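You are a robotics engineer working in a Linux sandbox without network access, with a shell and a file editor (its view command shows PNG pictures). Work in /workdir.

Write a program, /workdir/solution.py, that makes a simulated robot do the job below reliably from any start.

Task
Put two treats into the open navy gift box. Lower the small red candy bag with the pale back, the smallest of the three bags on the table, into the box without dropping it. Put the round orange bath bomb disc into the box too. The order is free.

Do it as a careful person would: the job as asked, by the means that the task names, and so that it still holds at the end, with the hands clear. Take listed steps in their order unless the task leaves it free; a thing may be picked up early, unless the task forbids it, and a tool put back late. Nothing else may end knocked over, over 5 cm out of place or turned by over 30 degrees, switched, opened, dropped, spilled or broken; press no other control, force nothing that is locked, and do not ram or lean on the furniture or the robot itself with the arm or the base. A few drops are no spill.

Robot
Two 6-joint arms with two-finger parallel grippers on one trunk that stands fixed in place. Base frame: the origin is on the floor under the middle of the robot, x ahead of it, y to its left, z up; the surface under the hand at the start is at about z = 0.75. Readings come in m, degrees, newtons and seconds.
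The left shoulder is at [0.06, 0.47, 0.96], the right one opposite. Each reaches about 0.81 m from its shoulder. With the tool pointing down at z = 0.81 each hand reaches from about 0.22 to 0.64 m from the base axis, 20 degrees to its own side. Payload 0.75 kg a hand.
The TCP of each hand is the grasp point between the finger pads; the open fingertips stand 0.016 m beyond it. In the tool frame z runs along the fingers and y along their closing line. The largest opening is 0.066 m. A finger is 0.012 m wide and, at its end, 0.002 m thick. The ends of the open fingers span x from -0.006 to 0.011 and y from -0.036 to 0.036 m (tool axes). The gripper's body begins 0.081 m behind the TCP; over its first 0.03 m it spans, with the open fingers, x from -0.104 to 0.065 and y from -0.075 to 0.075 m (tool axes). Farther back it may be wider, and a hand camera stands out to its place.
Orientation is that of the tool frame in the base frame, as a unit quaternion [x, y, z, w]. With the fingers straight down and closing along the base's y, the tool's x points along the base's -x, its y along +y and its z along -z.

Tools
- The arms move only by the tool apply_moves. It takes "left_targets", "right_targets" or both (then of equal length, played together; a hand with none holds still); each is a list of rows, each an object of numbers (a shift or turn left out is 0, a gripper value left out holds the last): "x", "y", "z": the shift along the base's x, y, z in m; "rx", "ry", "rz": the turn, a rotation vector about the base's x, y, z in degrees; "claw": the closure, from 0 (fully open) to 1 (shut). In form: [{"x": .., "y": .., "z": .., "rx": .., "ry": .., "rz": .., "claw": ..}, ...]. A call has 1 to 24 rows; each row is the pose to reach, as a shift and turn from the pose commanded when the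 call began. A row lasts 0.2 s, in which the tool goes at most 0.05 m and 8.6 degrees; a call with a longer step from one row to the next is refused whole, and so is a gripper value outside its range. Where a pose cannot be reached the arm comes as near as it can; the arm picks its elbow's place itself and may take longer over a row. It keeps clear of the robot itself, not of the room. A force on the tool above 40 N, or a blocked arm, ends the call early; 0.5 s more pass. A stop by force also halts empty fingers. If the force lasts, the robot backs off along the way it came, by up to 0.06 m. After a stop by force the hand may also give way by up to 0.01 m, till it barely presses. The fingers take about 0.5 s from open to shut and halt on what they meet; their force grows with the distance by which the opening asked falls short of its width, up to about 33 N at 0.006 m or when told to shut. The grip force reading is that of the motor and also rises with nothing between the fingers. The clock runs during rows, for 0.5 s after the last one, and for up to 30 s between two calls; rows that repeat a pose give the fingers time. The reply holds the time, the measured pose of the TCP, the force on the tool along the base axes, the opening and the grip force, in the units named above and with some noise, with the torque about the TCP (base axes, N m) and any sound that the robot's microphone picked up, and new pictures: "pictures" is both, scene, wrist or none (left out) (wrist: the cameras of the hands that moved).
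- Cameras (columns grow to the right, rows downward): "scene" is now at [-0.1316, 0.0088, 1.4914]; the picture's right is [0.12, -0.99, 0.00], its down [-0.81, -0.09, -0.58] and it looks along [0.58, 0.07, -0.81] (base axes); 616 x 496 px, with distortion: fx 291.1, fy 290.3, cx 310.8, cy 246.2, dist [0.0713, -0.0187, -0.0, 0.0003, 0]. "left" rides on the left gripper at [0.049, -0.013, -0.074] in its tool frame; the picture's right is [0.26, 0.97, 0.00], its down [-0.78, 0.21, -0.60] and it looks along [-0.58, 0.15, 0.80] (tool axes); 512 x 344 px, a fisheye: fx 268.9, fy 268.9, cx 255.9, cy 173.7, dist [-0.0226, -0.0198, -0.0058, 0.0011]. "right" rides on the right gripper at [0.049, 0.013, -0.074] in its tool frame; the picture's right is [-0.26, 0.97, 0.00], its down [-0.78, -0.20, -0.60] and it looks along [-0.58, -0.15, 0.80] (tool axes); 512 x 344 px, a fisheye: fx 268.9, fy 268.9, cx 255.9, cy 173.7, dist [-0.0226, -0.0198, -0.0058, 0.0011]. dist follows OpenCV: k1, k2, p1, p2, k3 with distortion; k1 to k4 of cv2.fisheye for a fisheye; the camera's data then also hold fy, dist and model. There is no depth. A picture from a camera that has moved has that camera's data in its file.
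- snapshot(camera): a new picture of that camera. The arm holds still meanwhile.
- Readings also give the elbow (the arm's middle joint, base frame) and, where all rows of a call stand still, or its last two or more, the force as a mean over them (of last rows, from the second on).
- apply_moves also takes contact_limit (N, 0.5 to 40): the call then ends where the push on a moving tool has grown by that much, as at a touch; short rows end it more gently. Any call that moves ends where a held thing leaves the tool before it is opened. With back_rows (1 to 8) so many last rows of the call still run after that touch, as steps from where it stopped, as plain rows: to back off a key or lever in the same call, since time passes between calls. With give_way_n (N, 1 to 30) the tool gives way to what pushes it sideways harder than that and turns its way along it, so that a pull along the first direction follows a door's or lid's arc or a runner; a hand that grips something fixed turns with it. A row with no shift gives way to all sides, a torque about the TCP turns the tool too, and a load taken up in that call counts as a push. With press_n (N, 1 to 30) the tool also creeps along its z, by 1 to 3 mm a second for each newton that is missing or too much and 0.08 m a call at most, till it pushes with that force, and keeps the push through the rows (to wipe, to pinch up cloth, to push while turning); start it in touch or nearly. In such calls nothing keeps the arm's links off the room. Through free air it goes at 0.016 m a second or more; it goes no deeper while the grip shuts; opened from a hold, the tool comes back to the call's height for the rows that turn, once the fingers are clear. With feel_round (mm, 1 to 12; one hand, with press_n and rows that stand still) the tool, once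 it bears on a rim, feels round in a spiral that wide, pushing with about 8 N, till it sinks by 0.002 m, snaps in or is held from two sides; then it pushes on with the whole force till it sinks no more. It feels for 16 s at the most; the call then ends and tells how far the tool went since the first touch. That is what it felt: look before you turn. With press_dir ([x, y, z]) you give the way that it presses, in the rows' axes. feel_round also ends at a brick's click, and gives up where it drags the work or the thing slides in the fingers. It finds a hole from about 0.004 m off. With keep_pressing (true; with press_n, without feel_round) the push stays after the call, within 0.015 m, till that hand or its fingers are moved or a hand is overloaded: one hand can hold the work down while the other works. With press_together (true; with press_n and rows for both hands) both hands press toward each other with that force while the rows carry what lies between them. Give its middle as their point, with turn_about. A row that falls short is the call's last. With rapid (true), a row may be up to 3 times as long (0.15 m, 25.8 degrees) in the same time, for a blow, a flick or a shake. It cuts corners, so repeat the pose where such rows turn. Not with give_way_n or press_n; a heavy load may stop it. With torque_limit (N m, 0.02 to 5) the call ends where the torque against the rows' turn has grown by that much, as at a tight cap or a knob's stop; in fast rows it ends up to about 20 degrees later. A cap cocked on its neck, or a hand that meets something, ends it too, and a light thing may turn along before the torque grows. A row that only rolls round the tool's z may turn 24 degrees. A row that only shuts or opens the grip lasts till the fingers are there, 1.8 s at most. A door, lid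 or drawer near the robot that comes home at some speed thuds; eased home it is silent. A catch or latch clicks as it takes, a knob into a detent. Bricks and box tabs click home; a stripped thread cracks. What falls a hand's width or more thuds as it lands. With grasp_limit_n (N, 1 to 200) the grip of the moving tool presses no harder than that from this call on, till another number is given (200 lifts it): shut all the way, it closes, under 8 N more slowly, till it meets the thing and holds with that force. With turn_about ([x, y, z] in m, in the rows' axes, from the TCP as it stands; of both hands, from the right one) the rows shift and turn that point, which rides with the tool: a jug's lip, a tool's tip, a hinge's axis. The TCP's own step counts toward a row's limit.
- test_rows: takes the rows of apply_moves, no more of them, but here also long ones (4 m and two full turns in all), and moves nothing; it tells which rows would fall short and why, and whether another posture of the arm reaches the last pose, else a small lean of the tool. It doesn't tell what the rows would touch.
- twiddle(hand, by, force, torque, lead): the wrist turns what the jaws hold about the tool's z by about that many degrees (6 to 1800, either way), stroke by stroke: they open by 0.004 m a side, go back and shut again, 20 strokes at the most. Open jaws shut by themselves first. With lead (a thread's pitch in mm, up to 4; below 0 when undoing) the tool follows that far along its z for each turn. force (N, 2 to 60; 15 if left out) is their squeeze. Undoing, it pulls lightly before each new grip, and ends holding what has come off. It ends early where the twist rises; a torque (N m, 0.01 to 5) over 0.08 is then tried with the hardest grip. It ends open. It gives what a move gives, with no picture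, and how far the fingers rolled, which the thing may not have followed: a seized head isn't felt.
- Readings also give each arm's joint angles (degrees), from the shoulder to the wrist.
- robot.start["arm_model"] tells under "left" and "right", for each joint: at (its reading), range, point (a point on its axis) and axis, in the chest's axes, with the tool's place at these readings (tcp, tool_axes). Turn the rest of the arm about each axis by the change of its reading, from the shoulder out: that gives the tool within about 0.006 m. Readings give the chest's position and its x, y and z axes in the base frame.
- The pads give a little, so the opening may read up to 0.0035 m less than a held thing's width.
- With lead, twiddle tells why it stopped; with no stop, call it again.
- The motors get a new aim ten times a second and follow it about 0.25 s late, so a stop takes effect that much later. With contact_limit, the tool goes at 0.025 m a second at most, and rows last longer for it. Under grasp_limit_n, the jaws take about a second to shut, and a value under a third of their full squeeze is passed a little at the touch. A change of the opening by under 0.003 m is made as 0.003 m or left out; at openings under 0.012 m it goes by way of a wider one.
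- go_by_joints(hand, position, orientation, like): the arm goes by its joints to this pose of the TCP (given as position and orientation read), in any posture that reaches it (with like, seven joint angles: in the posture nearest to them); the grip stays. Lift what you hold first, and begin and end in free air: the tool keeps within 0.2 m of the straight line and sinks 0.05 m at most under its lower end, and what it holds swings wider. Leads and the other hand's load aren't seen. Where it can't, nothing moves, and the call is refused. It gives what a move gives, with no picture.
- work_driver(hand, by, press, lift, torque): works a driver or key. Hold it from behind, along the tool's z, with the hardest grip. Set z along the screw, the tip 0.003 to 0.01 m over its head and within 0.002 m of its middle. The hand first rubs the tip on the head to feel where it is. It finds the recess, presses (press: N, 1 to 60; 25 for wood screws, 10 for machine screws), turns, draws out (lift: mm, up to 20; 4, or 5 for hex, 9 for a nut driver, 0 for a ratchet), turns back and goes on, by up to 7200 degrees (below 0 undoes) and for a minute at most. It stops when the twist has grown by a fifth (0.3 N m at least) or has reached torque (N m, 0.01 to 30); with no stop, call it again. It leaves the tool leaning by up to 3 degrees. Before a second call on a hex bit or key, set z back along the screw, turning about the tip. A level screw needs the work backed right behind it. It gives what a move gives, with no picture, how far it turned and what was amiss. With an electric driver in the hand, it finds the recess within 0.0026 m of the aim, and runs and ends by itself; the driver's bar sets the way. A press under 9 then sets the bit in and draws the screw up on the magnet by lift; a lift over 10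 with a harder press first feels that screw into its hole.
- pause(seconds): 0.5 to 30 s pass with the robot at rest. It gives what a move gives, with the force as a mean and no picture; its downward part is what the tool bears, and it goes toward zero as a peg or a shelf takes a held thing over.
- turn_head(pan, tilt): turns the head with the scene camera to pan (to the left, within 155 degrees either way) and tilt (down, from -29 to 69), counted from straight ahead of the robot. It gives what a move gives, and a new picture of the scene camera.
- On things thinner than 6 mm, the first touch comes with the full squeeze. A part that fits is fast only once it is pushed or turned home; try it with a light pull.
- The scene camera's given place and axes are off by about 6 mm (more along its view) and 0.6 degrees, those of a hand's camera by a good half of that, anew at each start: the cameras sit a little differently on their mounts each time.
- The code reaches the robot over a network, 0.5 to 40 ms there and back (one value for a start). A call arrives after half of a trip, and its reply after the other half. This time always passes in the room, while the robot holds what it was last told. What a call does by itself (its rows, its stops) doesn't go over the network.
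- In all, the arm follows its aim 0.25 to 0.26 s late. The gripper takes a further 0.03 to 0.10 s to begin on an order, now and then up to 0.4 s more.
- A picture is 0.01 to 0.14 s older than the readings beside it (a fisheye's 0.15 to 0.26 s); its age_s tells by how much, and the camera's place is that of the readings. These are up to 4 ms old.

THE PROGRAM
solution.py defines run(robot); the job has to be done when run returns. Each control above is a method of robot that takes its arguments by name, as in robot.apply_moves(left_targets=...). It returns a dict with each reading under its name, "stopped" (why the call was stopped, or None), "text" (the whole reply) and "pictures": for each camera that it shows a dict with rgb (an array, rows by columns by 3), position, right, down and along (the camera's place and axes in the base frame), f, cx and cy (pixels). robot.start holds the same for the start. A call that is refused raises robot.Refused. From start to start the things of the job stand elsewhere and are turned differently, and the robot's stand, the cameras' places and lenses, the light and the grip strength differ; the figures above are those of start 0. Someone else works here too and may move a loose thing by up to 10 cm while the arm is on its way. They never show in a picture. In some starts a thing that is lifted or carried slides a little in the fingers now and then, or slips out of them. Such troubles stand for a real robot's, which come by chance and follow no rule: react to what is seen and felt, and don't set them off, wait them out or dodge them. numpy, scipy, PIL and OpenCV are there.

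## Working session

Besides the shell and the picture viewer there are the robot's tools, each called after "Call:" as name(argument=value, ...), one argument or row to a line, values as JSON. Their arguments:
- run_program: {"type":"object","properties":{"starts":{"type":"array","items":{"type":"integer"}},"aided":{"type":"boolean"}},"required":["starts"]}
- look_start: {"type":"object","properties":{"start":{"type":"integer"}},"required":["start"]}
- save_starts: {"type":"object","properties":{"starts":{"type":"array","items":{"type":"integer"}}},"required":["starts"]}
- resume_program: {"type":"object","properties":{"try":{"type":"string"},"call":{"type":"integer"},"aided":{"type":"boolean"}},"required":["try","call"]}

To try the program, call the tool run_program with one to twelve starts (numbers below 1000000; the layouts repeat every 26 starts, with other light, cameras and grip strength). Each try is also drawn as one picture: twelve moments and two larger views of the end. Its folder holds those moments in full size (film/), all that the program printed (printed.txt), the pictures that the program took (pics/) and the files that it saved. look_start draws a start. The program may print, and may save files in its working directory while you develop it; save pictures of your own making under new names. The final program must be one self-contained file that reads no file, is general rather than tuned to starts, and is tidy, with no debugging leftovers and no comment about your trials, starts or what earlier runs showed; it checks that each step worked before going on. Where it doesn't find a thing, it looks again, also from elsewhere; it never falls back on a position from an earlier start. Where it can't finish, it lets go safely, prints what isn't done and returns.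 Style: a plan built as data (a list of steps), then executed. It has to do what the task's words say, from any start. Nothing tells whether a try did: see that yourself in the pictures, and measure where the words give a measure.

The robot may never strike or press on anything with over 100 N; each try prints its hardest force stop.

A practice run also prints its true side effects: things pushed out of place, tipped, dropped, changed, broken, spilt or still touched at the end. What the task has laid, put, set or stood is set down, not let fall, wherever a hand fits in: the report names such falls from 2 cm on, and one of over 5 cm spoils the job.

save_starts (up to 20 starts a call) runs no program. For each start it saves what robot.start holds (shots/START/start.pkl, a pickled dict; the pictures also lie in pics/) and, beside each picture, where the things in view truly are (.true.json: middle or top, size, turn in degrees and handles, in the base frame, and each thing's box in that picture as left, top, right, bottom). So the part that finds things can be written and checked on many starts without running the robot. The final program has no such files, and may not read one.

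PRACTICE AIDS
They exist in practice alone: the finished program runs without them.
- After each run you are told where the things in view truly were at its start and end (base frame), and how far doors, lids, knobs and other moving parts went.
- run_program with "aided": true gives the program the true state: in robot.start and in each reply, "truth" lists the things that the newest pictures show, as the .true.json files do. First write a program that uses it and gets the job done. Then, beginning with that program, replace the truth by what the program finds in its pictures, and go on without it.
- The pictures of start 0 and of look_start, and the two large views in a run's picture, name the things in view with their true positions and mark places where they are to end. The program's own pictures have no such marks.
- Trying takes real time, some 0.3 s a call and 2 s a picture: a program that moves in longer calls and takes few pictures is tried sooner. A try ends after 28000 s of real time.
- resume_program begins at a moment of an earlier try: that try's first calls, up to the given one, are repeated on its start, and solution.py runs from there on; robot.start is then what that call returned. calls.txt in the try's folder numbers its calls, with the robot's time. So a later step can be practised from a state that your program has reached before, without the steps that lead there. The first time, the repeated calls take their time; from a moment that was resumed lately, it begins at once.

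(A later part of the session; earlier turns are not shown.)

```bash
cd /workdir; cat dev/src/a_base.py dev/src/b_vision.py
```

```text
"""Put the bath bomb disc and the small red candy bag into the open navy gift box.

Poses are 4 x 4 matrices in the base frame, lengths are in m and angles in degrees.
Most functions take whole batches of poses, so that a search can try many at once.
"""
import copy
from collections import Counter
from dataclasses import dataclass
from itertools import chain

import cv2
import numpy as np
from scipy.spatial.transform import Rotation

TABLE = 0.75
BOX_HALF = np.array([0.0865, 0.0785])
BOX_HEIGHT = 0.131
BOX_WALL = 0.004


class Trouble(Exception):
    """A step did not work out."""


# ---------------------------------------------------------------- geometry

def shift(x=0.0, y=0.0, z=0.0):
    step = np.stack(np.broadcast_arrays(x, y, z), -1)
    pose = np.tile(np.eye(4), step.shape[:-1] + (1, 1))
    pose[..., :3, 3] = step
    return pose


def turn(x=0.0, y=0.0, z=0.0):
    """The turn by a rotation vector."""
    vector = np.stack(np.broadcast_arrays(x, y, z), -1)
    pose = np.tile(np.eye(4), vector.shape[:-1] + (1, 1))
    matrices = Rotation.from_rotvec(vector.reshape(-1, 3), degrees=True).as_matrix()
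    pose[..., :3, :3] = matrices.reshape(vector.shape + (3,))
    return pose


def place(pose):
    return pose[..., :3, 3]


def moved(pose, step):
    return shift(*np.moveaxis(np.asarray(step, float), -1, 0)) @ pose


def carry(pose, points):
    """Points given in the pose's own frame, in the frame around it."""
    return points @ np.swapaxes(pose[..., :3, :3], -1, -2) + pose[..., None, :3, 3]


def inverse(pose):
    return np.linalg.inv(pose)


def distance(start, end):
    return np.linalg.norm(place(end) - place(start), axis=-1)


def turn_between(start, end):
    return Rotation.from_matrix(end[:3, :3] @ start[:3, :3].T).as_rotvec(degrees=True)


def between(start, end, share):
    """The poses that lie these shares of the straight way from start to end."""
    share = np.asarray(share, float)[..., None]
    poses = turn(*np.moveaxis(share * turn_between(start, end), -1, 0)) @ start
    poses[..., :3, 3] = place(start) + share * (place(end) - place(start))
    return poses


def heading(pose):
    return np.degrees(np.arctan2(pose[..., 1, 0], pose[..., 0, 0]))


def slope(pose):
    """How far the pose's z axis leans from the vertical, up or down."""
    return np.degrees(np.arccos(np.clip(np.abs(pose[..., 2, 2]), 0, 1)))


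def excess(value):
    return np.maximum(value, 0)


def search(cost, low, high, seeds=1500, size=40, rounds=40, start=None):
    """Differential evolution; cost takes one array for each unknown. Gives the best and its cost."""
    rng = np.random.default_rng(0)
    low, high = np.array(low, float), np.array(high, float)
    crowd = rng.uniform(low, high, (seeds, len(low)))
    if start is not None:
        crowd = np.vstack([np.clip(start, low, high), crowd])
    costs = np.concatenate([cost(*part.T) for part in np.array_split(crowd, 1 + len(crowd) // 200)])
    for _ in range(rounds):
        order = np.argsort(costs)[:size]
        crowd, costs = crowd[order], costs[order]
        leader, one, other = (crowd[rng.integers(n, size=size)] for n in (size // 5, size, size))
        trial = crowd + rng.uniform(0.3, 0.9, (size, 1)) * (leader - crowd + one - other)
        trial = np.clip(np.where(rng.random(trial.shape) < 0.9, trial, crowd), low, high)
        trial_costs = cost(*trial.T)
        better = trial_costs < costs
        crowd[better], costs[better] = trial[better], trial_costs[better]
    return crowd[costs.argmin()], costs.min()


# ---------------------------------------------------------------- the things

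def corners(half_x, half_y, *heights):
    return np.array([[i * half_x, j * half_y, z] for z in heights
                     for i, j in ((-1, -1), (1, -1), (1, 1), (-1, 1))])


def skin(rings, step=0.011):
    """Points along the edges of a body given by four-cornered rings."""
    def line(a, b):
        return np.linspace(a, b, 1 + int(np.ceil(np.linalg.norm(b - a) / step)), endpoint=False)
    rings = np.array(rings, float).reshape(-1, 4, 3)
    edges = [(a, b) for ring in rings for a, b in zip(ring, np.roll(ring, 1, 0))]
    edges += zip(rings[:-1].reshape(-1, 3), rings[1:].reshape(-1, 3))
    points = np.vstack([line(a, b) for a, b in edges])
    return points[np.sort(np.unique(np.round(points / (0.6 * step)), axis=0, return_index=True)[1])]


def wheel(count):
    """The two rims of the disc, whose axis is y."""
    angles = np.linspace(0, 2 * np.pi, count, endpoint=False)
    return np.array([[0.025 * np.sin(a), y, 0.025 * np.cos(a)] for a in angles for y in (-0.008, 0.008)])


@dataclass(frozen=True, eq=False)
class Shape:
    """A thing as it rests on the table. The origin is where it is gripped, y is the closing line."""
    name: str
    outline: np.ndarray         # corners of the hull that a camera sees
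    body: np.ndarray            # points that must keep clear of other things
    height: float               # of the origin over what the thing rests on
    thickness: float = 0.0      # between the fingers
    depth: float = 0.0          # of the origin beyond the TCP when it is held
    most_lean: float = 0.0      # of the tool about the closing line
    most_tilt: float = 0.0      # of the thing as it is let go in the box
    sway: float = 0.0           # how loosely its place in the fingers is known


BOX = Shape("gift box", corners(*BOX_HALF, 0, BOX_HEIGHT), skin(corners(*BOX_HALF, 0, BOX_HEIGHT)), 0.0)
MOUTH = Shape("mouth of the box", corners(*BOX_HALF - BOX_WALL, BOX_HEIGHT), BOX.body, 0.0)
DISC = Shape("bath bomb disc", 0.98 * np.maximum(wheel(20), [-1, -1, -0.023]), wheel(12), 0.0225,
             thickness=0.016, depth=0.021, most_lean=45, most_tilt=50)
FLAT_DISC = Shape("bath bomb disc", wheel(20)[:, [0, 2, 1]], wheel(12)[:, [0, 2, 1]], 0.008,
                  thickness=0.05, depth=0.012, most_lean=40, most_tilt=70)
BAG = Shape("candy bag",
            np.vstack([corners(0.061, 0.002, 0.032), corners(0.058, 0.002, -0.137), corners(0.04, 0.018, -0.1, -0.03)]),
            skin(np.vstack([corners(0.065, 0.02, -0.135, -0.05), corners(0.065, 0.004, 0.035)]), 0.016), 0.135,
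            thickness=0.012, depth=0.010, most_lean=65, most_tilt=6, sway=0.006)


@dataclass
class Thing:
    shape: Shape
    pose: np.ndarray

    def hull(self):
        return carry(self.pose, self.shape.outline)


def resting(shape, x, y, yaw):
    return shift(x, y, TABLE + shape.height) @ turn(z=yaw)


# ---------------------------------------------------------------- the arms

SIDE = {"left": 1, "right": -1}
UPPER_ARM, FOREARM, WRIST_TO_TCP = 0.3059, 0.3, 0.1997
CRANK = 11.31
EASY_REACH, LONGEST_REACH = 0.572, 0.594
JOINT_LOW = np.array([-120, -85, 15, -150, 18, -160])
JOINT_HIGH = np.array([120, 65, 160, 150, 118, 160])
WIDEST = 0.066
DOWN = turn(y=180)


def shoulder(hand):
    return np.array([0.06, 0.47 * SIDE[hand], 0.96])


def wrist(hand, tool):
    """From the shoulder to the wrist's centre."""
    return place(tool) - WRIST_TO_TCP * tool[..., :3, 2] - shoulder(hand)


def bearing(hand, point):
    away = point - shoulder(hand)
    return np.degrees(np.arctan2(away[..., 1], away[..., 0]))


def tool_at(hand, angles):
    swing, lift, bend, roll, pitch, spin = np.moveaxis(angles, -1, 0)
    return (shift(*shoulder(hand)) @ turn(z=swing) @ turn(y=lift + CRANK - 90) @ shift(UPPER_ARM)
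            @ turn(y=bend - CRANK) @ shift(FOREARM) @ turn(x=roll) @ turn(y=pitch) @ turn(x=spin)
            @ shift(WRIST_TO_TCP) @ turn(y=90))


def joints_at(hand, tool):
    arm = wrist(hand, tool)
    reach = np.linalg.norm(arm, axis=-1)
    bend = np.arccos(np.clip((reach ** 2 - UPPER_ARM ** 2 - FOREARM ** 2) / (2 * UPPER_ARM * FOREARM), -1, 1))
    rise = np.arcsin(arm[..., 2] / reach) + np.arctan2(FOREARM * np.sin(bend), UPPER_ARM + FOREARM * np.cos(bend))
    swing, rise, bend = np.degrees([np.arctan2(arm[..., 1], arm[..., 0]), rise, bend])
    m = turn(y=rise - bend) @ turn(z=-swing) @ tool @ turn(y=-90)
    roll, pitch, spin = np.degrees([np.arctan2(m[..., 1, 0], -m[..., 2, 0]), np.arccos(np.clip(m[..., 0, 0], -1, 1)),
                                    np.arctan2(m[..., 0, 1], m[..., 0, 2])])
    return np.stack([swing, 90 - CRANK - rise, bend + CRANK, roll, pitch, spin], -1)


def within_reach(hand, tool, reach=LONGEST_REACH):
    """The pose, drawn level towards the shoulder as far as the arm's length asks."""
    arm = wrist(hand, tool)
    level = np.linalg.norm(arm[..., :2], axis=-1)
    too_far = excess(1 - np.sqrt(excess(reach ** 2 - arm[..., 2] ** 2)) / level)
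    return moved(tool, -too_far[..., None] * arm * [1, 1, 0])


def finger_rings(side, opening):
    """Sections of one finger from its tip back to the rail, in the tool frame."""
    sections = [(0.016, -0.004, 0.009, 0.0, 0.002), (-0.033, -0.017, 0.022, 0.003, 0.021),
                (-0.055, -0.024, 0.031, 0.004, 0.025), (-0.08, -0.018, 0.025, 0.005, 0.026)]
    return np.array([[[x, side * (opening / 2 + y), z] for x, y in ((a, c), (b, c), (b, d), (a, d))]
                     for z, a, b, c, d in sections])


def gripper_parts(hand, opening):
    """Fingers, rail, camera housings, motor and wrist, each as rings in the tool frame."""
    def across(section, *ys):
        return [[[x, y, z] for x, z in section] for y in ys]

    def rail(y, a, b):
        return [[a, y, -0.081], [b, y, -0.081], [b, y, -0.105], [a, y, -0.105]]
    return [finger_rings(-1, opening), finger_rings(1, opening),
            [rail(-0.075, -0.016, 0.024), rail(0, -0.034, 0.041), rail(0.075, -0.016, 0.024)],
            across([(-0.102, -0.097), (-0.06, -0.114), (-0.07, -0.14), (-0.112, -0.122)], -0.022, 0.022),
            across([(-0.06, -0.114), (-0.03, -0.1), (-0.03, -0.12), (-0.06, -0.125)], -0.015, 0.015),
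            across([(0.03, -0.082), (0.056, -0.069), (0.066, -0.081), (0.056, -0.092)],
                   -0.004 * SIDE[hand], -0.024 * SIDE[hand]),
            corners(0.03, 0.025, -0.11, -0.22)]


def gripper_points(hand, opening):
    return np.vstack([skin(part) for part in gripper_parts(hand, opening)])


def widened(rings, margin):
    rings = np.array(rings, float).reshape(-1, 4, 3)
    return rings + margin * np.sign(rings - rings.mean(1, keepdims=True))


def limb(start, end, half):
    """A bar between two joints, as two rings."""
    axes = np.linalg.svd((end - start)[None])[2]
    return np.array([corners(half, half, 0)[:, :2] @ axes[1:] + point for point in (start, end)])


# ---------------------------------------------------------------- seeing

COMPASS = np.array([[np.cos(a), np.sin(a)] for a in np.linspace(0, 2 * np.pi, 48, endpoint=False)]).T
BAG_SEAM = np.linspace([-0.05, 0, 0.028], [0.05, 0, 0.028], 12)
GRID = 0.008
GRID_X, GRID_Y = np.arange(0.16, 0.85, GRID), np.arange(-0.7, 0.7, GRID)
CELLS = np.stack(np.meshgrid(GRID_X, GRID_Y, [TABLE], indexing="ij"), -1)[:, :, 0]


def ramp(value, zero, one):
    return np.clip((value - zero) / (one - zero), 0, 1)


def blur(image, sigma):
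    return cv2.GaussianBlur(image, (0, 0), sigma)


def sample(image, pixels):
    pixels = pixels.astype("f4")
    return cv2.remap(image, pixels[..., 0], pixels[..., 1], cv2.INTER_LINEAR)


def fill(image, pixels, value):
    cv2.fillConvexPoly(image, cv2.convexHull(np.round(np.clip(pixels, -9999, 9999)).astype("i4")), value)


def cell_of(points):
    return tuple(np.clip(np.round((points[..., axis] - lines[0]) / GRID).astype(int), 0, len(lines) - 1)
                 for axis, lines in enumerate((GRID_X, GRID_Y)))


def camera_axes(picture):
    return np.array([picture["right"], picture["down"], picture["along"]], float).T


def lens(picture, rays):
    """Where rays, given in the base frame's axes, meet the picture."""
    x, y, z = np.moveaxis(rays @ camera_axes(picture), -1, 0)
    k, off_axis = picture["dist"], np.hypot(x, y) + 1e-9
    if picture["model"] == "fisheye":
        angle = np.arctan2(off_axis, z)
        radius = angle * np.polyval([k[3], k[2], k[1], k[0], 1], angle ** 2)
    else:
        radius = np.minimum(off_axis / np.maximum(z, 1e-3), 1.7)
        radius = radius * np.polyval([k[4], k[1], k[0], 1], radius ** 2)
    return np.stack([picture["cx"] + picture["f"] * radius * x / off_axis,
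                     picture["cy"] + picture["fy"] * radius * y / off_axis], -1)


def colour_maps(rgb):
    """How much each pixel looks like the yellow table, and like each of the things, from 0 to 1.

    Colours count by how they differ from what the table shows at the same brightness in this picture."""
    red, green, blue = np.moveaxis(blur(rgb.astype("f4"), 0.6), -1, 0)
    yellow = (blue < 0.35 * green + 1.5 * excess(green - 190)) & (0.68 * red < green) & (green < 1.15 * red) & (green > 50)
    bands = [yellow & (np.abs(green - middle) < 6) for middle in range(54, 256, 10)]
    tones = [[np.median(channel[band]) for channel in (red, green, blue)] for band in bands if band.sum() > 150]
    tones = np.array(tones or [[180, 150, 15]])
    reds, greens, blues = np.vstack([[0, 0, 0], tones, tones[-1] + (256 - tones[-1, 1]) * np.array([1.2, 1, 1])]).T
    level = float(np.median(green[yellow])) if yellow.sum() > 1500 else 150.0
    warmth = (red - np.minimum(np.interp(green, greens, reds), 255)) / (red + 0.08 * level)
    pallor = (blue - np.interp(green, greens, blues)) / (green + 0.1 * level)
    warm = ramp(warmth, 0.05, 0.22) * ramp(red, 0.2 * level, 0.35 * level)
    dark = ramp(green, 0.6 * level, 0.3 * level) * (1 - warm) * ramp(green - blue, 0.3 * level, 0.12 * level)
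    table = ramp(pallor, 0.3, 0.08) * ramp(np.abs(warmth), 0.22, 0.06) * (1 - dark)
    solid = excess(1 - table - dark)
    orange = warm * ramp(warmth, 0.72, 0.6) * ramp((green - blue) / (red + 1), 0.05, 0.12)
    return {"table": table, "dark": dark, "solid": solid, "warm": warm, "orange": orange,
            MOUTH.name: ramp(np.log((red + green + blue) / level + 0.06), 0.2, -1.8),
            BOX.name: ramp(green - blue, 0.75 * level, 0.1 * level) * (1 - solid * ramp(red, 0.4 * level, 0.75 * level)),
            DISC.name: np.maximum(orange, 0.7 * solid * (1 - warm) * ramp(green, 0.6 * level, 0.9 * level)),
            BAG.name: np.maximum(warm, 0.7 * solid + 0.3 * dark)}


class View:
    """A picture, straightened as if by a plain camera, with the robot masked out."""

    def __init__(self, picture, robot_parts, tool=None):
        self.eye, self.axes, self.tool = np.array(picture["position"], float), camera_axes(picture), tool
        self.focal, self.size = picture["f"], picture["rgb"].shape[1::-1]
        shown = np.ones(picture["rgb"].shape[:2], "u1")
        if picture["model"] == "fisheye":
            self.focal, self.size = 190, (540, 400)
            shown = cv2.circle(0 * shown, (round(picture["cx"]), round(picture["cy"])), 250, 1, -1)
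        self.centre = (np.array(self.size) - 1) / 2
        across, below = np.meshgrid(*(np.arange(n) - c for n, c in zip(self.size, self.centre)))
        source = lens(picture, np.stack([across, below, np.full_like(across, self.focal)], -1) @ self.axes.T)
        for rings in robot_parts:
            for near, far in zip(rings, rings[1:]):
                steps = np.linspace(near, far, 6)
                for piece in zip(steps, steps[1:]):
                    fill(shown, lens(picture, np.vstack(piece) - self.eye), 0)
        self.shown = cv2.erode(sample(shown, source), np.ones((5, 5), "u1"), borderValue=0).astype("f4")
        self.maps = {key: sample(image.astype("f4"), source) for key, image in colour_maps(picture["rgb"]).items()}
        self.edges = {}

    def project(self, points):
        rays = (points - self.eye) @ self.axes
        return self.centre + self.focal * rays[..., :2] / np.maximum(rays[..., 2:], 1e-3)

    def without(self, *bodies):
        """The same view with these bodies, each given by its corners, masked out too."""
        hidden = np.zeros_like(self.shown)
        for points in bodies:
            fill(hidden, self.project(points), 1)
        view = copy.copy(self)
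        view.shown, view.edges = self.shown * (1 - cv2.dilate(hidden, np.ones((5, 5), "u1"))), {}
        return view

    def table_top(self):
        """The cells that show bare table, and those that lie within the table's edges."""
        bare = (sample(blur(self.maps["table"], 1), self.project(CELLS)) > 0.5).astype("u1")
        bare = cv2.morphologyEx(bare, cv2.MORPH_OPEN, np.ones((3, 3), "u1"))
        within = np.zeros_like(bare)
        if bare.any():
            fill(within, cv2.findNonZero(bare), 1)
        return bare, within

    def outline(self, shape, poses, count=72):
        """Evenly spread pixels on the outline at each pose, and the outward normals there."""
        pixels = self.project(carry(poses, shape.outline))
        ring = np.take_along_axis(pixels, (pixels @ COMPASS).argmax(1)[..., None], 1)
        side = np.roll(ring, -1, 1) - ring
        length = np.linalg.norm(side, axis=-1, keepdims=True)
        ends = np.cumsum(length, 1)
        way = (np.arange(count)[:, None] + 0.5) / count * ends[:, -1:]
        index = (way > np.swapaxes(ends, 1, 2)).sum(-1, keepdims=True)
        ring, side, length, ends = (np.take_along_axis(a, index, 1) for a in (ring, side, length, ends))
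        along = side / np.maximum(length, 1e-9)
        return ring + along * (way - ends + length), along[..., ::-1] * [1, -1]

    def edge_strength(self, key, pixels, normals, widths):
        if (key, widths) not in self.edges:
            slopes = -np.stack(np.gradient(self.maps[key])[::-1], -1) * self.shown[..., None]
            self.edges[key, widths] = np.mean([2.5 * np.hypot(w, 0.8) * blur(slopes, w) for w in widths], 0, "f4")
        return (sample(self.edges[key, widths], pixels) * normals).sum(-1)

    def contrast(self, shape, poses, widths):
        """How well the outline lies on edges of the thing's colour, seen with these amounts of blur."""
        if shape is not BOX:
            return self.edge_strength(shape.name, *self.outline(shape, poses), widths).mean(-1)
        # The far side is left out, as dark things may stand behind it. What is dark looks a pixel too small.
        away = np.diff(self.project(place(poses).mean(0) + [[0, 0, BOX_HEIGHT], [0.01, 0, BOX_HEIGHT]]), axis=0)[0]
        total = 0
        for part, inset in ((BOX, 1.0), (MOUTH, 0.9)):
            pixels, normals = self.outline(part, poses)
            strength = self.edge_strength(part.name, pixels - inset * normals, normals, widths)
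            total += (strength * ramp(normals @ away / np.linalg.norm(away), 0.8, 0.6)).mean(-1)
        return total

    def cover(self, key, shape, poses, shares=(0.2, 0.5, 0.8)):
        """The mean of a colour map on the outline, scaled about its middle by these shares."""
        pixels, _ = self.outline(shape, poses, 32)
        middle = pixels.mean(1, keepdims=True)
        pixels = np.concatenate([middle + share * (pixels - middle) for share in shares], 1)
        shown = sample(self.shown, pixels)
        return (sample(self.maps[key], pixels) * shown).sum(1) / (shown.sum(1) + 3)


def merit(view, shape, poses):
    """How much the picture looks like the shape at these poses; about 1 for a clear sight."""
    def cover(key, *shares):
        return view.cover(key, shape, poses, shares)

    contrast = view.contrast(shape, poses, (0.8, 2.0))
    if shape is BOX:
        return 1.5 * contrast - excess(0.7 - cover("dark", 0.6, 0.85)) - 3 * cover("table", 0.88)
    if shape.name == BAG.name:
        seam = sample(view.maps["warm"], view.project(carry(poses, BAG_SEAM))).mean(-1)
        return contrast + 0.4 * (seam + cover("warm", 0.93) + cover("solid", 0.2, 0.5, 0.8) + cover("table", 1.2, 1.4) - 2)
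    return contrast + 0.5 * np.sqrt(cover("orange", 0.2, 0.5, 0.8)) - cover("solid", 1.6, 2.1, 2.6) - cover("warm", 1.6, 2.1)


def fit_resting(view, shape, spot, reach, yaws=(30, 90, 150)):
    """The best fit of the shape resting near the spot, as (merit, thing)."""
    room = np.array([reach, reach, 40])
    fits = [search(lambda *pose: -merit(view, shape, resting(shape, *pose)), [*spot[:2], yaw] - room,
                   [*spot[:2], yaw] + room, seeds=int(max(300, 3e5 * reach ** 2)), size=20, rounds=30,
                   start=[*spot[:2], yaw]) for yaw in yaws]
    best, cost = min(fits, key=lambda fit: fit[1])
    return -cost, Thing(shape, resting(shape, *best))


def candidates(view, shape, count=4):
    """Places on the table where the shape may rest, as (merit, thing). Those far from the robot count less."""
    size = float(np.ptp(shape.outline, axis=0).max())
    middles = view.project(CELLS + [0, 0, shape.height + shape.outline[:, 2].mean()])
    likely = (view.table_top()[1] > 0) & (sample(blur(view.maps[shape.name] * view.shown, 1.5), middles) > 0.2)
    likely &= np.hypot(CELLS[..., 0] - 0.06, np.abs(CELLS[..., 1]) - 0.47) < 0.76
    stride = 1 if size < 0.1 else 2
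    cells, found = CELLS[::stride, ::stride][likely[::stride, ::stride]], []
    if not len(cells):
        return found
    remote = 1.5 * excess(np.hypot(*cells.T[:2]) - 0.7)
    promise = np.max([merit(view, shape, resting(shape, *cells.T[:2], yaw))
                      for yaw in np.arange(0, 180, 45 / stride ** 2)], 0) - remote
    while len(found) < count and promise.max() > -1:
        best = promise.argmax()
        fit, thing = fit_resting(view, shape, cells[best], 0.012 + 0.12 * size)
        found.append((fit - remote[best], thing))
        promise[np.linalg.norm(cells - cells[best], axis=-1) < 0.4 * size] = -1
    return found


@dataclass
class Fit:
    pose: np.ndarray            # for a thing that stands upright, its lean being the hand's error
    leaning: np.ndarray         # as it shows in the picture
    contrast: float             # along the part of the outline that is in view


def adjust(view, thing, pivot, spread, widths=((6.0, 12.0), (1.5, 4.0))):
    """The pose nearby that fits the picture best.

    The spread tells how far off it may be: along the thing's x, y and z, in yaw, and in lean about x and y at the pivot."""
    spread = np.array(spread, float)
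    hinge = moved(thing.pose, pivot - place(thing.pose))

    def upright(x, y, z, yaw):
        return thing.pose @ shift(x, y, z) @ turn(z=yaw)

    def leaning(*change):
        return hinge @ turn(*change[4:]) @ inverse(hinge) @ upright(*change[:4])

    def cost(*change):
        return 0.01 * ((np.array(change).T / spread) ** 2).sum(-1) - view.contrast(thing.shape, leaning(*change), blurs)

    best, room = np.zeros(6), 3 * spread
    for blurs in widths:
        best, _ = search(cost, best - room, best + room, seeds=1200, rounds=50, start=best)
        room = room / 2
    poses = leaning(*best)[None]
    in_view = sample(view.shown, view.outline(thing.shape, poses)[0]).mean()
    return Fit(upright(*best[:4]), poses[0], view.contrast(thing.shape, poses, blurs)[0] / max(in_view, 0.5))


class Scene:
    """What stands on the table: the box, the treats, and how high anything else may be.

    It also knows the poses in which a hand has tried to grip."""

    def __init__(self, view, box, treats, tried=()):
        self.box, self.treats, self.tried = box, treats, tried
        bare, within = view.table_top()
        self.clearing = GRID * cv2.distanceTransform(np.pad(bare[1:-1, 1:-1], 1), cv2.DIST_L2, 5)
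        rest = view.without(*(treat.hull() for treat in treats.values()))
        taken = cv2.morphologyEx((1 - rest.maps["table"]) * rest.shown, cv2.MORPH_OPEN, np.ones((3, 3), "u1"))
        layers = [sample(taken, view.project(CELLS + [0, 0, z])) > 0.6 for z in np.arange(0.005, 0.2, 0.01)]
        self.columns = (0.01 * np.cumprod(layers, 0).sum(0) * within).astype("f4")
        self.map_heights()

    def map_heights(self):
        """Two maps of what stands beside the box: as it meets the table, and with room for rims that jut out."""
        beside = (np.abs(carry(inverse(self.box.pose), CELLS)[..., :2]) > BOX_HALF + 0.025).any(-1)
        self.columns *= beside
        self.heights = [cv2.dilate(self.columns, cv2.getStructuringElement(cv2.MORPH_ELLIPSE, (size, size))) * beside
                        for size in (3, 11)]

    def holds(self, thing):
        return bool((np.abs(place(inverse(self.box.pose) @ thing.pose)[:2]) < BOX_HALF).all())

    def move_box(self, pose):
        """Puts the box, with what is in it, at a new pose."""
        for treat in self.treats.values():
            if self.holds(treat):
                treat.pose = pose @ inverse(self.box.pose) @ treat.pose
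        self.box.pose = pose
        self.map_heights()

    def others(self, treat):
        return [other for other in self.treats.values() if other is not treat]

    def room(self, points):
        """How far each point is from the end of the bare table."""
        return self.clearing[cell_of(points)]

    def crowding(self, poses, points, but, upward=2):
        """The cost of carrying these points through each candidate's poses."""
        rough = carry(poses, points[::3])
        cells, level = cell_of(rough), rough[..., 2] - TABLE
        close, near = (np.clip((heights[cells] - level).max((1, 2)), 0, 0.05) for heights in self.heights)
        return 700 * close + 300 * near + sum(crowding(gaps(thing, poses, points, upward))
                                              for thing in [self.box] + self.others(but))
```

```bash
cd /workdir; cat dev/src/c_plan.py dev/src/d_arms.py
```

```text
# ---------------------------------------------------------------- choosing poses
# Costs count roughly in millimetres: of fall, of missing clearance and of overreach.

RELAY_COST = 22
PASSING_GAP = 0.018
CRUISING_LEVEL = 0.96
LEANS = np.arange(-65, 66, 5.0)
NO_LOAD = np.empty((0, 3))


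def straight(hand, start, goal, step):
    count = 1 + int(max(np.linalg.norm(place(goal) - place(start)) / step,
                        np.abs(joints_at(hand, goal) - joints_at(hand, start)).max() / 6))
    return within_reach(hand, between(start, goal, np.arange(1, count + 1) / count))


def way_over(hand, start, goal, load):
    """Poses that lead up, over everything on the table and down to the goal, and whether the load stays level.

    The load is given as points in the tool frame."""
    points = np.vstack([gripper_points(hand, WIDEST), load])

    def raised(poses):
        rise = excess(CRUISING_LEVEL - carry(poses, points)[..., 2].min(-1))
        return within_reach(hand, shift(z=rise) @ poses, EASY_REACH)

    top, far_top = raised(start), raised(goal)
    up, down = straight(hand, start, top, 0.025), straight(hand, far_top, goal, 0.02)
    first, last = joints_at(hand, top), joints_at(hand, far_top)
    count = 2 + int(max(np.abs(last - first) / [3, 4, 6, 7, 7, 7]))
    change = far_top @ inverse(top)
    twist = np.degrees(np.arctan2(change[1, 0] - change[0, 1], change[0, 0] + change[1, 1]))
    for angle in (twist, twist - 360 * np.sign(twist)):
        shares = np.linspace(0, 1, max(count, int(abs(angle) / 6)))
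        level = turn(z=shares * angle) @ between(top, turn(z=-angle) @ far_top, shares)
        level[:, :3, 3] = place(between(top, far_top, shares))
        way = np.concatenate([up, raised(level), down])
        angles = joints_at(hand, way)
        if np.abs(np.diff(angles, axis=0)).max() < 40 and np.all((JOINT_LOW - 10 < angles) & (angles < JOINT_HIGH + 10)):
            return way, True
    return np.concatenate([up, raised(tool_at(hand, np.linspace(first, last, count))), down]), False


def strain(hand, tool):
    angles = joints_at(hand, tool)
    reach = 1000 * np.linalg.norm(wrist(hand, tool), axis=-1)
    return (2 * excess(np.maximum(JOINT_LOW - angles, angles - JOINT_HIGH)).sum(-1)
            + 0.25 * excess(reach - 1000 * EASY_REACH) + 4 * excess(reach - 1000 * LONGEST_REACH))


def gaps(thing, pose, points, upward=2):
    """Distances from carried points to a thing. Room above the box's rim counts so many times over."""
    x, y, z = np.moveaxis(carry((inverse(thing.pose) @ pose).astype("f4"), points.astype("f4")), -1, 0)
    half_x, half_y, top = thing.shape.body.max(0).tolist()
    beside = np.maximum(np.abs(x) - half_x, np.abs(y) - half_y)
    if thing.shape is BOX:
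        return np.sqrt((beside + BOX_WALL / 2) ** 2 + (upward * excess(z - top)) ** 2) - BOX_WALL / 2
    return np.maximum(beside, z - top)


def crowding(distances):
    """The cost of coming this near; distances are by candidate, pose and point."""
    nearest = 1000 * distances.min((1, 2))
    return (0.45 * excess(25 - nearest) + 2 * excess(10 - nearest) + 8 * excess(6 - nearest)
            + 300 * excess(0.006 - distances).sum((1, 2)))


def grip_pose(shape, lean, flip=0, tip=0):
    """The tool in the frame of the thing that it grips."""
    return turn(z=flip) @ turn(x=tip) @ turn(y=lean) @ DOWN @ shift(z=-shape.depth)


def standoff(shape):
    return shape.outline[:, 2].max() + 0.036 - shape.depth


@dataclass
class Grasp:
    lean: float
    flip: float
    tip: float
    opening: float
    cost: float

    def pose(self, shape):
        return grip_pose(shape, self.lean, self.flip, self.tip)


def grasps(scene, hand, treat, leans, later=None):
    """For each lean, the best way to come at the treat, near to a later pose of the tool if one is given."""
    shape, best = treat.shape, {}
    lean, flip, tip = (a.ravel() for a in np.meshgrid(leans, [0, 180], [0, -8, 8, -16, 16, -24, 24]))
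    way = (treat.pose @ grip_pose(shape, lean, flip, tip))[:, None] @ shift(z=np.linspace(0, -standoff(shape), 3))
    base = strain(hand, way).max(1) + 0.5 * np.abs(tip) + 0.12 * np.abs(lean) + 100 * (np.abs(lean) > shape.most_lean)
    for old in scene.tried:
        base += 25 * (distance(old, way[:, 0]) < 0.04) * ramp(np.linalg.norm(way[:, 0] - old, axis=(1, 2)), 0.8, 0.2)
    if later is not None:
        base += 0.03 * np.abs(joints_at(hand, way[:, 0]) - joints_at(hand, later)).sum(-1)
    for narrowed in (0, 0.3, 0.55):
        opening = WIDEST - narrowed * (WIDEST - shape.thickness)
        costs = base + 12 * narrowed + scene.crowding(way, gripper_points(hand, opening), but=treat)
        for row in zip(lean, flip, tip, [opening] * len(costs), costs):
            if row[0] not in best or row[-1] < best[row[0]].cost:
                best[row[0]] = Grasp(*row)
    return [best[key] for key in leans]


def let_go_opening(shape):
    return min(WIDEST, shape.thickness + 0.013)


def way_in(shape, outward, yaw, tilt_x, tilt_y, u, v, fall, swing, back, shares):
    """Poses of a treat in the box's frame, from where it is let go (share 0) to above the rim (share 1).

    On the way up it leans by swing and comes nearer to the shoulder by back."""
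    shares = np.asarray(shares, float)
    cos, sin = np.cos(np.radians(outward)), np.sin(np.radians(outward))
    yaw, tilt_x, tilt_y, u, v, fall, swing, back = (
        np.asarray(a)[..., None] for a in (yaw, tilt_x, tilt_y, u, v, fall, swing, back))
    attitude = turn(shares * swing * sin, -shares * swing * cos) @ turn(tilt_x, tilt_y) @ turn(z=yaw)
    foot = 0 if shape.most_tilt > 45 else shape.height
    attitude = attitude @ shift(z=foot)
    lowest = carry(attitude, shape.body)[..., 2].min(-1)
    level = (1 - shares) * (BOX_WALL + fall) + shares * (BOX_HEIGHT + PASSING_GAP)
    return shift(u - shares * back * cos, v - shares * back * sin, level - lowest) @ attitude


@dataclass
class Insertion:
    hand: str
    lean: float
    yaw: float
    outward: float
    settings: np.ndarray
    cost: float

    @property
    def fall(self):
        return self.settings[5]

    def poses(self, shape, shares):
        return way_in(shape, self.outward, *self.settings, shares)


def insertions(scene, hand, shape, grasp_costs=None, grip=None, like=None):
    """Good ways into the box, the best first: for a given grip, or each with its best lean by the grasp costs."""
    box, gripper = scene.box, gripper_points(hand, let_go_opening(shape))
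    treat = scene.treats.get(shape.name)
    outward = bearing(hand, place(box.pose)) - heading(box.pose)
    shares = np.array([0, 0.07, 0.15, 0.25, 0.36, 0.5, 0.65, 0.82, 1])

    lying = [place(inverse(box.pose) @ other.pose)[1] for other in scene.others(treat) if scene.holds(other)]

    def band_gap(across):
        """The least room that is left across the box, to the long walls and to what lies inside."""
        low, high = across.min(1), across.max(1)
        return np.min([BOX_HALF[1] + low, BOX_HALF[1] - high]
                      + [np.maximum(low - middle, middle - high) - 0.015 for middle in lying], 0)

    def cost(lean, *settings):
        _, tilt_x, tilt_y, _, _, fall, swing, back = settings
        inside = way_in(shape, outward, *settings, shares)
        way = box.pose @ inside
        tools = way @ (grip_pose(shape, lean)[:, None] if grip is None else grip)
        total = 300 * fall + 1200 * excess(fall - 0.008) + strain(hand, tools[:, ::4]).max(1)
        total += scene.crowding(tools, gripper, but=treat, upward=4) + crowding(gaps(box, way, shape.body) - shape.sway)
        total += sum(0.6 * crowding(gaps(other, way, shape.body)) for other in scene.others(treat))
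        total += 2000 * excess(np.abs(carry(inside[:, 0], shape.body)[..., :2]) - BOX_HALF).max((1, 2))
        total += (3 * np.hypot(tilt_x, tilt_y) + 6 * np.abs(swing)) / max(shape.most_tilt, 15) + 30 * np.abs(back)
        if shape is BAG:
            total += 400 * excess(0.03 - band_gap(carry(inside[:, 0], shape.body)[..., 1]))
        else:
            across = carry(inside[:, 0], shape.body)[..., 1]
            total += 300 * excess(0.012 - np.maximum(across.min(1), -across.max(1)))
            total += 12 * excess(np.abs(inside[:, 0, 2, 1]) - 0.15)
        return total if grasp_costs is None else total + np.interp(lean, LEANS, grasp_costs)

    lean, tilt = shape.most_lean * (grip is None), shape.most_tilt
    yaws, spread, along, fall, back = ((0, 180), 35, 0.02, 0, 0.03) if shape is BAG else ((0, 90, 180, 270), 60, 0.06, 0.06, 0.08)
    found = []
    for yaw in yaws if like is None else [like.yaw]:
        best, best_cost = search(cost, [-lean, yaw - spread, -tilt, -tilt, -along, -0.055, 0, -5, -0.01],
                                 [lean, yaw + spread, tilt, tilt, along, 0.055, fall, 22, back],
                                 seeds=800, rounds=100, start=None if like is None else np.r_[0, like.settings])
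        found.append(Insertion(hand, 5 * round(best[0] / 5), yaw, outward, best[1:], best_cost))
    return sorted(found, key=lambda way: way.cost)


def lookout(view, hand, box, near, load=NO_LOAD):
    """A pose close to the given one from which the hand's camera, as it sees in this view, shows the box's rim best."""
    ends = carry(box.pose, MOUTH.outline)
    rim = np.linspace(ends, np.roll(ends, -1, 0), 12, axis=1)
    outward = rim.mean(1) - ends.mean(0)
    outward /= np.linalg.norm(outward, axis=1, keepdims=True)
    telling = outward[:, :2] ** 2 * (outward[:, :1] < 0.7)
    points = np.vstack([gripper_points(hand, WIDEST)[::4], load])
    clear = cv2.erode(view.shown, np.ones((25, 25), "u1"), borderValue=0)

    def poses(x, y, z, tilt):
        return shift(x, y, z) @ near @ turn(y=tilt)

    def cost(*change):
        tools = poses(*change)
        seen = sample(clear, view.project(carry(view.tool @ inverse(tools), rim.reshape(-1, 3))))
        known = np.sqrt(seen.reshape(len(tools), 4, -1).mean(-1) @ telling).sum(-1)
        return (strain(hand, tools) - 60 * known + 150 * distance(near, tools) + 0.2 * np.abs(change[-1])
                + 3000 * excess(CRUISING_LEVEL - carry(tools, points)[..., 2].min(-1)))

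    return poses(*search(cost, [-0.12, -0.12, 0, -30], [0.12, 0.12, 0.18, 30])[0])


def resting_spot(scene, treat, giver, grip, way_on):
    """A free place on the table where one hand can set the treat down and a hand can take it up."""
    shape = treat.shape
    backs = shift(z=np.array([0, -standoff(shape)]))
    grippers = {hand: gripper_points(hand, WIDEST) for hand in SIDE}

    def effort(hand, tools):
        way = tools[:, None] @ backs
        return strain(hand, way).max(1) + scene.crowding(way, grippers[hand], but=treat)

    def cost(x, y, yaw):
        pose = resting(shape, x, y, yaw)
        taking = np.minimum(*(effort(way_on.hand, pose @ grip_pose(shape, way_on.lean, flip)) for flip in (0, 180)))
        room = 1000 * scene.room(carry(pose, shape.body)).min(1)
        return effort(giver, pose @ grip) + taking + 0.1 * excess(90 - room) + 2 * excess(25 - room)

    best, best_cost = search(cost, [0.2, -0.3, -180], [0.6, 0.3, 180])
    return resting(shape, *best), best_cost


@dataclass
class Route:
    """One hand's part: take the treat and either put it in, or set it down for the way that follows."""
    hand: str
    grasp: Grasp
    way: Insertion
    direct: bool
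    cost: float


def best_route(scene, treat, may_set_down):
    shape, routes, easiest = treat.shape, [], {}
    for hand in SIDE:
        options = grasps(scene, hand, treat, LEANS)
        easiest[hand] = min(options, key=lambda grasp: grasp.cost)
        if easiest[hand].cost > 150:
            continue
        for way in insertions(scene, hand, shape, [grasp.cost for grasp in options]):
            grip = grip_pose(shape, way.lean)
            entry = scene.box.pose @ way.poses(shape, [1])[0] @ grip
            grasp, = grasps(scene, hand, treat, [way.lean], later=entry)
            _, level = way_over(hand, treat.pose @ grasp.pose(shape), entry, carry(inverse(grip), shape.body))
            routes.append(Route(hand, grasp, way, True, way.cost + (0 if level else 60 * (shape is BAG))))
    if not routes:
        raise Trouble(f"no hand reaches the {shape.name}")
    giver = min(SIDE, key=lambda hand: easiest[hand].cost)
    grasp = easiest[giver]
    if may_set_down and min(route.cost for route in routes) > RELAY_COST + grasp.cost + 5:
        for taker in SIDE:
            way = insertions(scene, taker, shape, 0.12 * np.abs(LEANS))[0]
            _, spot_cost = resting_spot(scene, treat, giver, grip_pose(shape, grasp.lean), way)
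            routes.append(Route(giver, grasp, way, False, RELAY_COST + grasp.cost + spot_cost + way.cost))
    return min(routes, key=lambda route: route.cost)


# ---------------------------------------------------------------- moving

FRICTION_LAG = np.array([0.25, 1.0, 0.55, 0.25, 0.25, 0.25])


class Arms:
    """Moves the arms, leading each joint by the angle that its friction holds it back."""

    def __init__(self, robot):
        self.robot = robot
        self.readings = dict(robot.start)
        self.lag = {hand: np.zeros(6) for hand in SIDE}
        self.trail = {hand: [] for hand in SIDE}

    def note(self, reply):
        self.readings.update(reply)
        return reply

    def tool(self, hand):
        pose = shift(*self.readings[hand + "_position"])
        pose[:3, :3] = Rotation.from_quat(self.readings[hand + "_orientation"]).as_matrix()
        return pose

    def opening(self, hand):
        return self.readings[hand + "_grip_width"]

    def lift_force(self, hand):
        return self.readings[hand + "_contact_force"][2]

    def touch_point(self, hand):
        """Where the tool is held up from below: the level way there from the TCP."""
        torque = self.readings[hand + "_ft_torque"]
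        return np.array([-torque[1], torque[0], 0]) / max(self.lift_force(hand), 1)

    def touches(self, hand):
        return self.lift_force(hand) > 16 or np.linalg.norm(self.readings[hand + "_ft_torque"]) > 0.8

    def send(self, hand, rows, **options):
        """Gives why the call was stopped, or None."""
        return self.note(self.robot.apply_moves(**{hand + "_targets": rows}, **options))["stopped"]

    def follow(self, hand, poses):
        """Runs through poses that lie close together.

        Near full stretch the joints' friction alone can read as 40 N, so the arm goes on after a few such stops."""
        waiting, stops = list(joints_at(hand, np.array(poses))), 0
        while waiting:
            first = aim = joints_at(hand, self.tool(hand))
            lag, rows, due = self.lag[hand], [], list(waiting)
            origin = last = tool_at(hand, first + lag)
            while waiting and len(rows) < 19:
                lag, aim = np.clip(lag + 3 * (waiting[0] - aim), -FRICTION_LAG, FRICTION_LAG), waiting.pop(0)
                pose = tool_at(hand, aim + lag)
                count = 1 + int(max(distance(last, pose) / 0.048,
                                    np.linalg.norm(turn_between(last, pose)) / 8.3))
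                for row in between(last, pose, np.arange(1, count + 1) / count):
                    numbers = np.r_[place(row) - place(origin), turn_between(origin, row)]
                    rows.append(dict(zip(("x", "y", "z", "rx", "ry", "rz"), numbers.tolist())))
                last = pose
            self.lag[hand] = lag
            stopped = self.send(hand, rows)
            reached = joints_at(hand, self.tool(hand))
            if stopped:
                stops, self.lag[hand] = stops + 1, np.zeros(6)
                stretched = np.linalg.norm(wrist(hand, self.tool(hand))) > EASY_REACH
                if stops > 3 or not stretched or self.touches(hand) or "passed its limit" not in stopped:
                    raise Trouble(f"the {hand} arm was {stopped}")
                waiting = due[np.abs(np.array(due[:len(due) - len(waiting)]) - reached).sum(-1).argmin():]
                continue
            slack = np.where(np.abs(reached - first) > 0.25, np.sign(reached - first) * FRICTION_LAG,
                             np.clip(lag + aim - reached, -FRICTION_LAG, FRICTION_LAG))
            self.lag[hand] = np.where(np.abs(lag) < FRICTION_LAG, slack, lag)

    def line(self, hand, goal, step=0.02):
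        self.follow(hand, straight(hand, self.tool(hand), goal, step))

    def advance(self, hand, goal):
        """A short move into a narrow place, which retreat can take back."""
        self.trail[hand].append(self.tool(hand))
        self.line(hand, goal, 0.012)

    def retreat(self, hand):
        while self.trail[hand]:
            self.line(hand, self.trail[hand].pop(), 0.012)

    def feel_down(self, hand, depth):
        rows = [{"z": -depth * share} for share in np.linspace(0.05, 1, 20).tolist()]
        self.send(hand, rows, contact_limit=25)

    def travel(self, hand, goal, load=NO_LOAD):
        self.follow(hand, way_over(hand, self.tool(hand), goal, load)[0])

    def park(self, hand):
        """Takes the hand out of the scene camera's view of the table."""
        goal = shift(0.28, 0.5 * SIDE[hand], 1.1) @ DOWN
        if distance(self.tool(hand), goal) > 0.04:
            self.travel(hand, goal)

    def open(self, hand, opening=WIDEST):
        if abs(self.opening(hand) - opening) > 0.003:
            self.send(hand, [{"claw": float(1 - opening / WIDEST)}])

    def shut(self, hand, force):
        self.send(hand, [{"claw": 1.0}], grasp_limit_n=force)


class Eyes:
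    """Takes pictures and masks the robot out of them."""
    HEAD_POSES = [(0, 40), (-25, 30), (25, 50)]

    def __init__(self, robot, arms):
        self.robot, self.arms = robot, arms

    def gripper(self, hand, margin):
        return [carry(self.arms.tool(hand), widened(part, margin)) for part in gripper_parts(hand, self.arms.opening(hand))]

    def arm(self, hand):
        elbow = np.array(self.arms.readings[hand + "_elbow"])
        return self.gripper(hand, 0.008) + [limb(shoulder(hand), elbow, 0.05),
                                            limb(elbow, shoulder(hand) + wrist(hand, self.arms.tool(hand)), 0.05)]

    def scene(self, head=None):
        if head is None:
            reply = self.robot.snapshot(camera="scene")
        else:
            reply = self.arms.note(self.robot.turn_head(pan=head[0], tilt=head[1]))
        return View(reply["pictures"]["scene"], self.arm("left") + self.arm("right"))

    def hand(self, hand):
        return View(self.robot.snapshot(camera=hand)["pictures"][hand], self.gripper(hand, 0.0005)[:3], self.arms.tool(hand))

    def elsewhere(self):
        """Further views of the table: with the head turned, then from each hand."""
        views = [self.scene(head) for head in self.HEAD_POSES[1:]]
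        self.scene(self.HEAD_POSES[0])
        yield from views
        for hand, side in SIDE.items():
            views = []
            for x, y, yaw in ((0.34, 0.3, 0), (0.4, 0.2, -45), (0.34, 0.05, -20)):
                self.arms.travel(hand, shift(x, y * side, 1.1) @ turn(z=yaw * side) @ DOWN)
                views.append(self.hand(hand))
            self.arms.park(hand)
            yield from views
```

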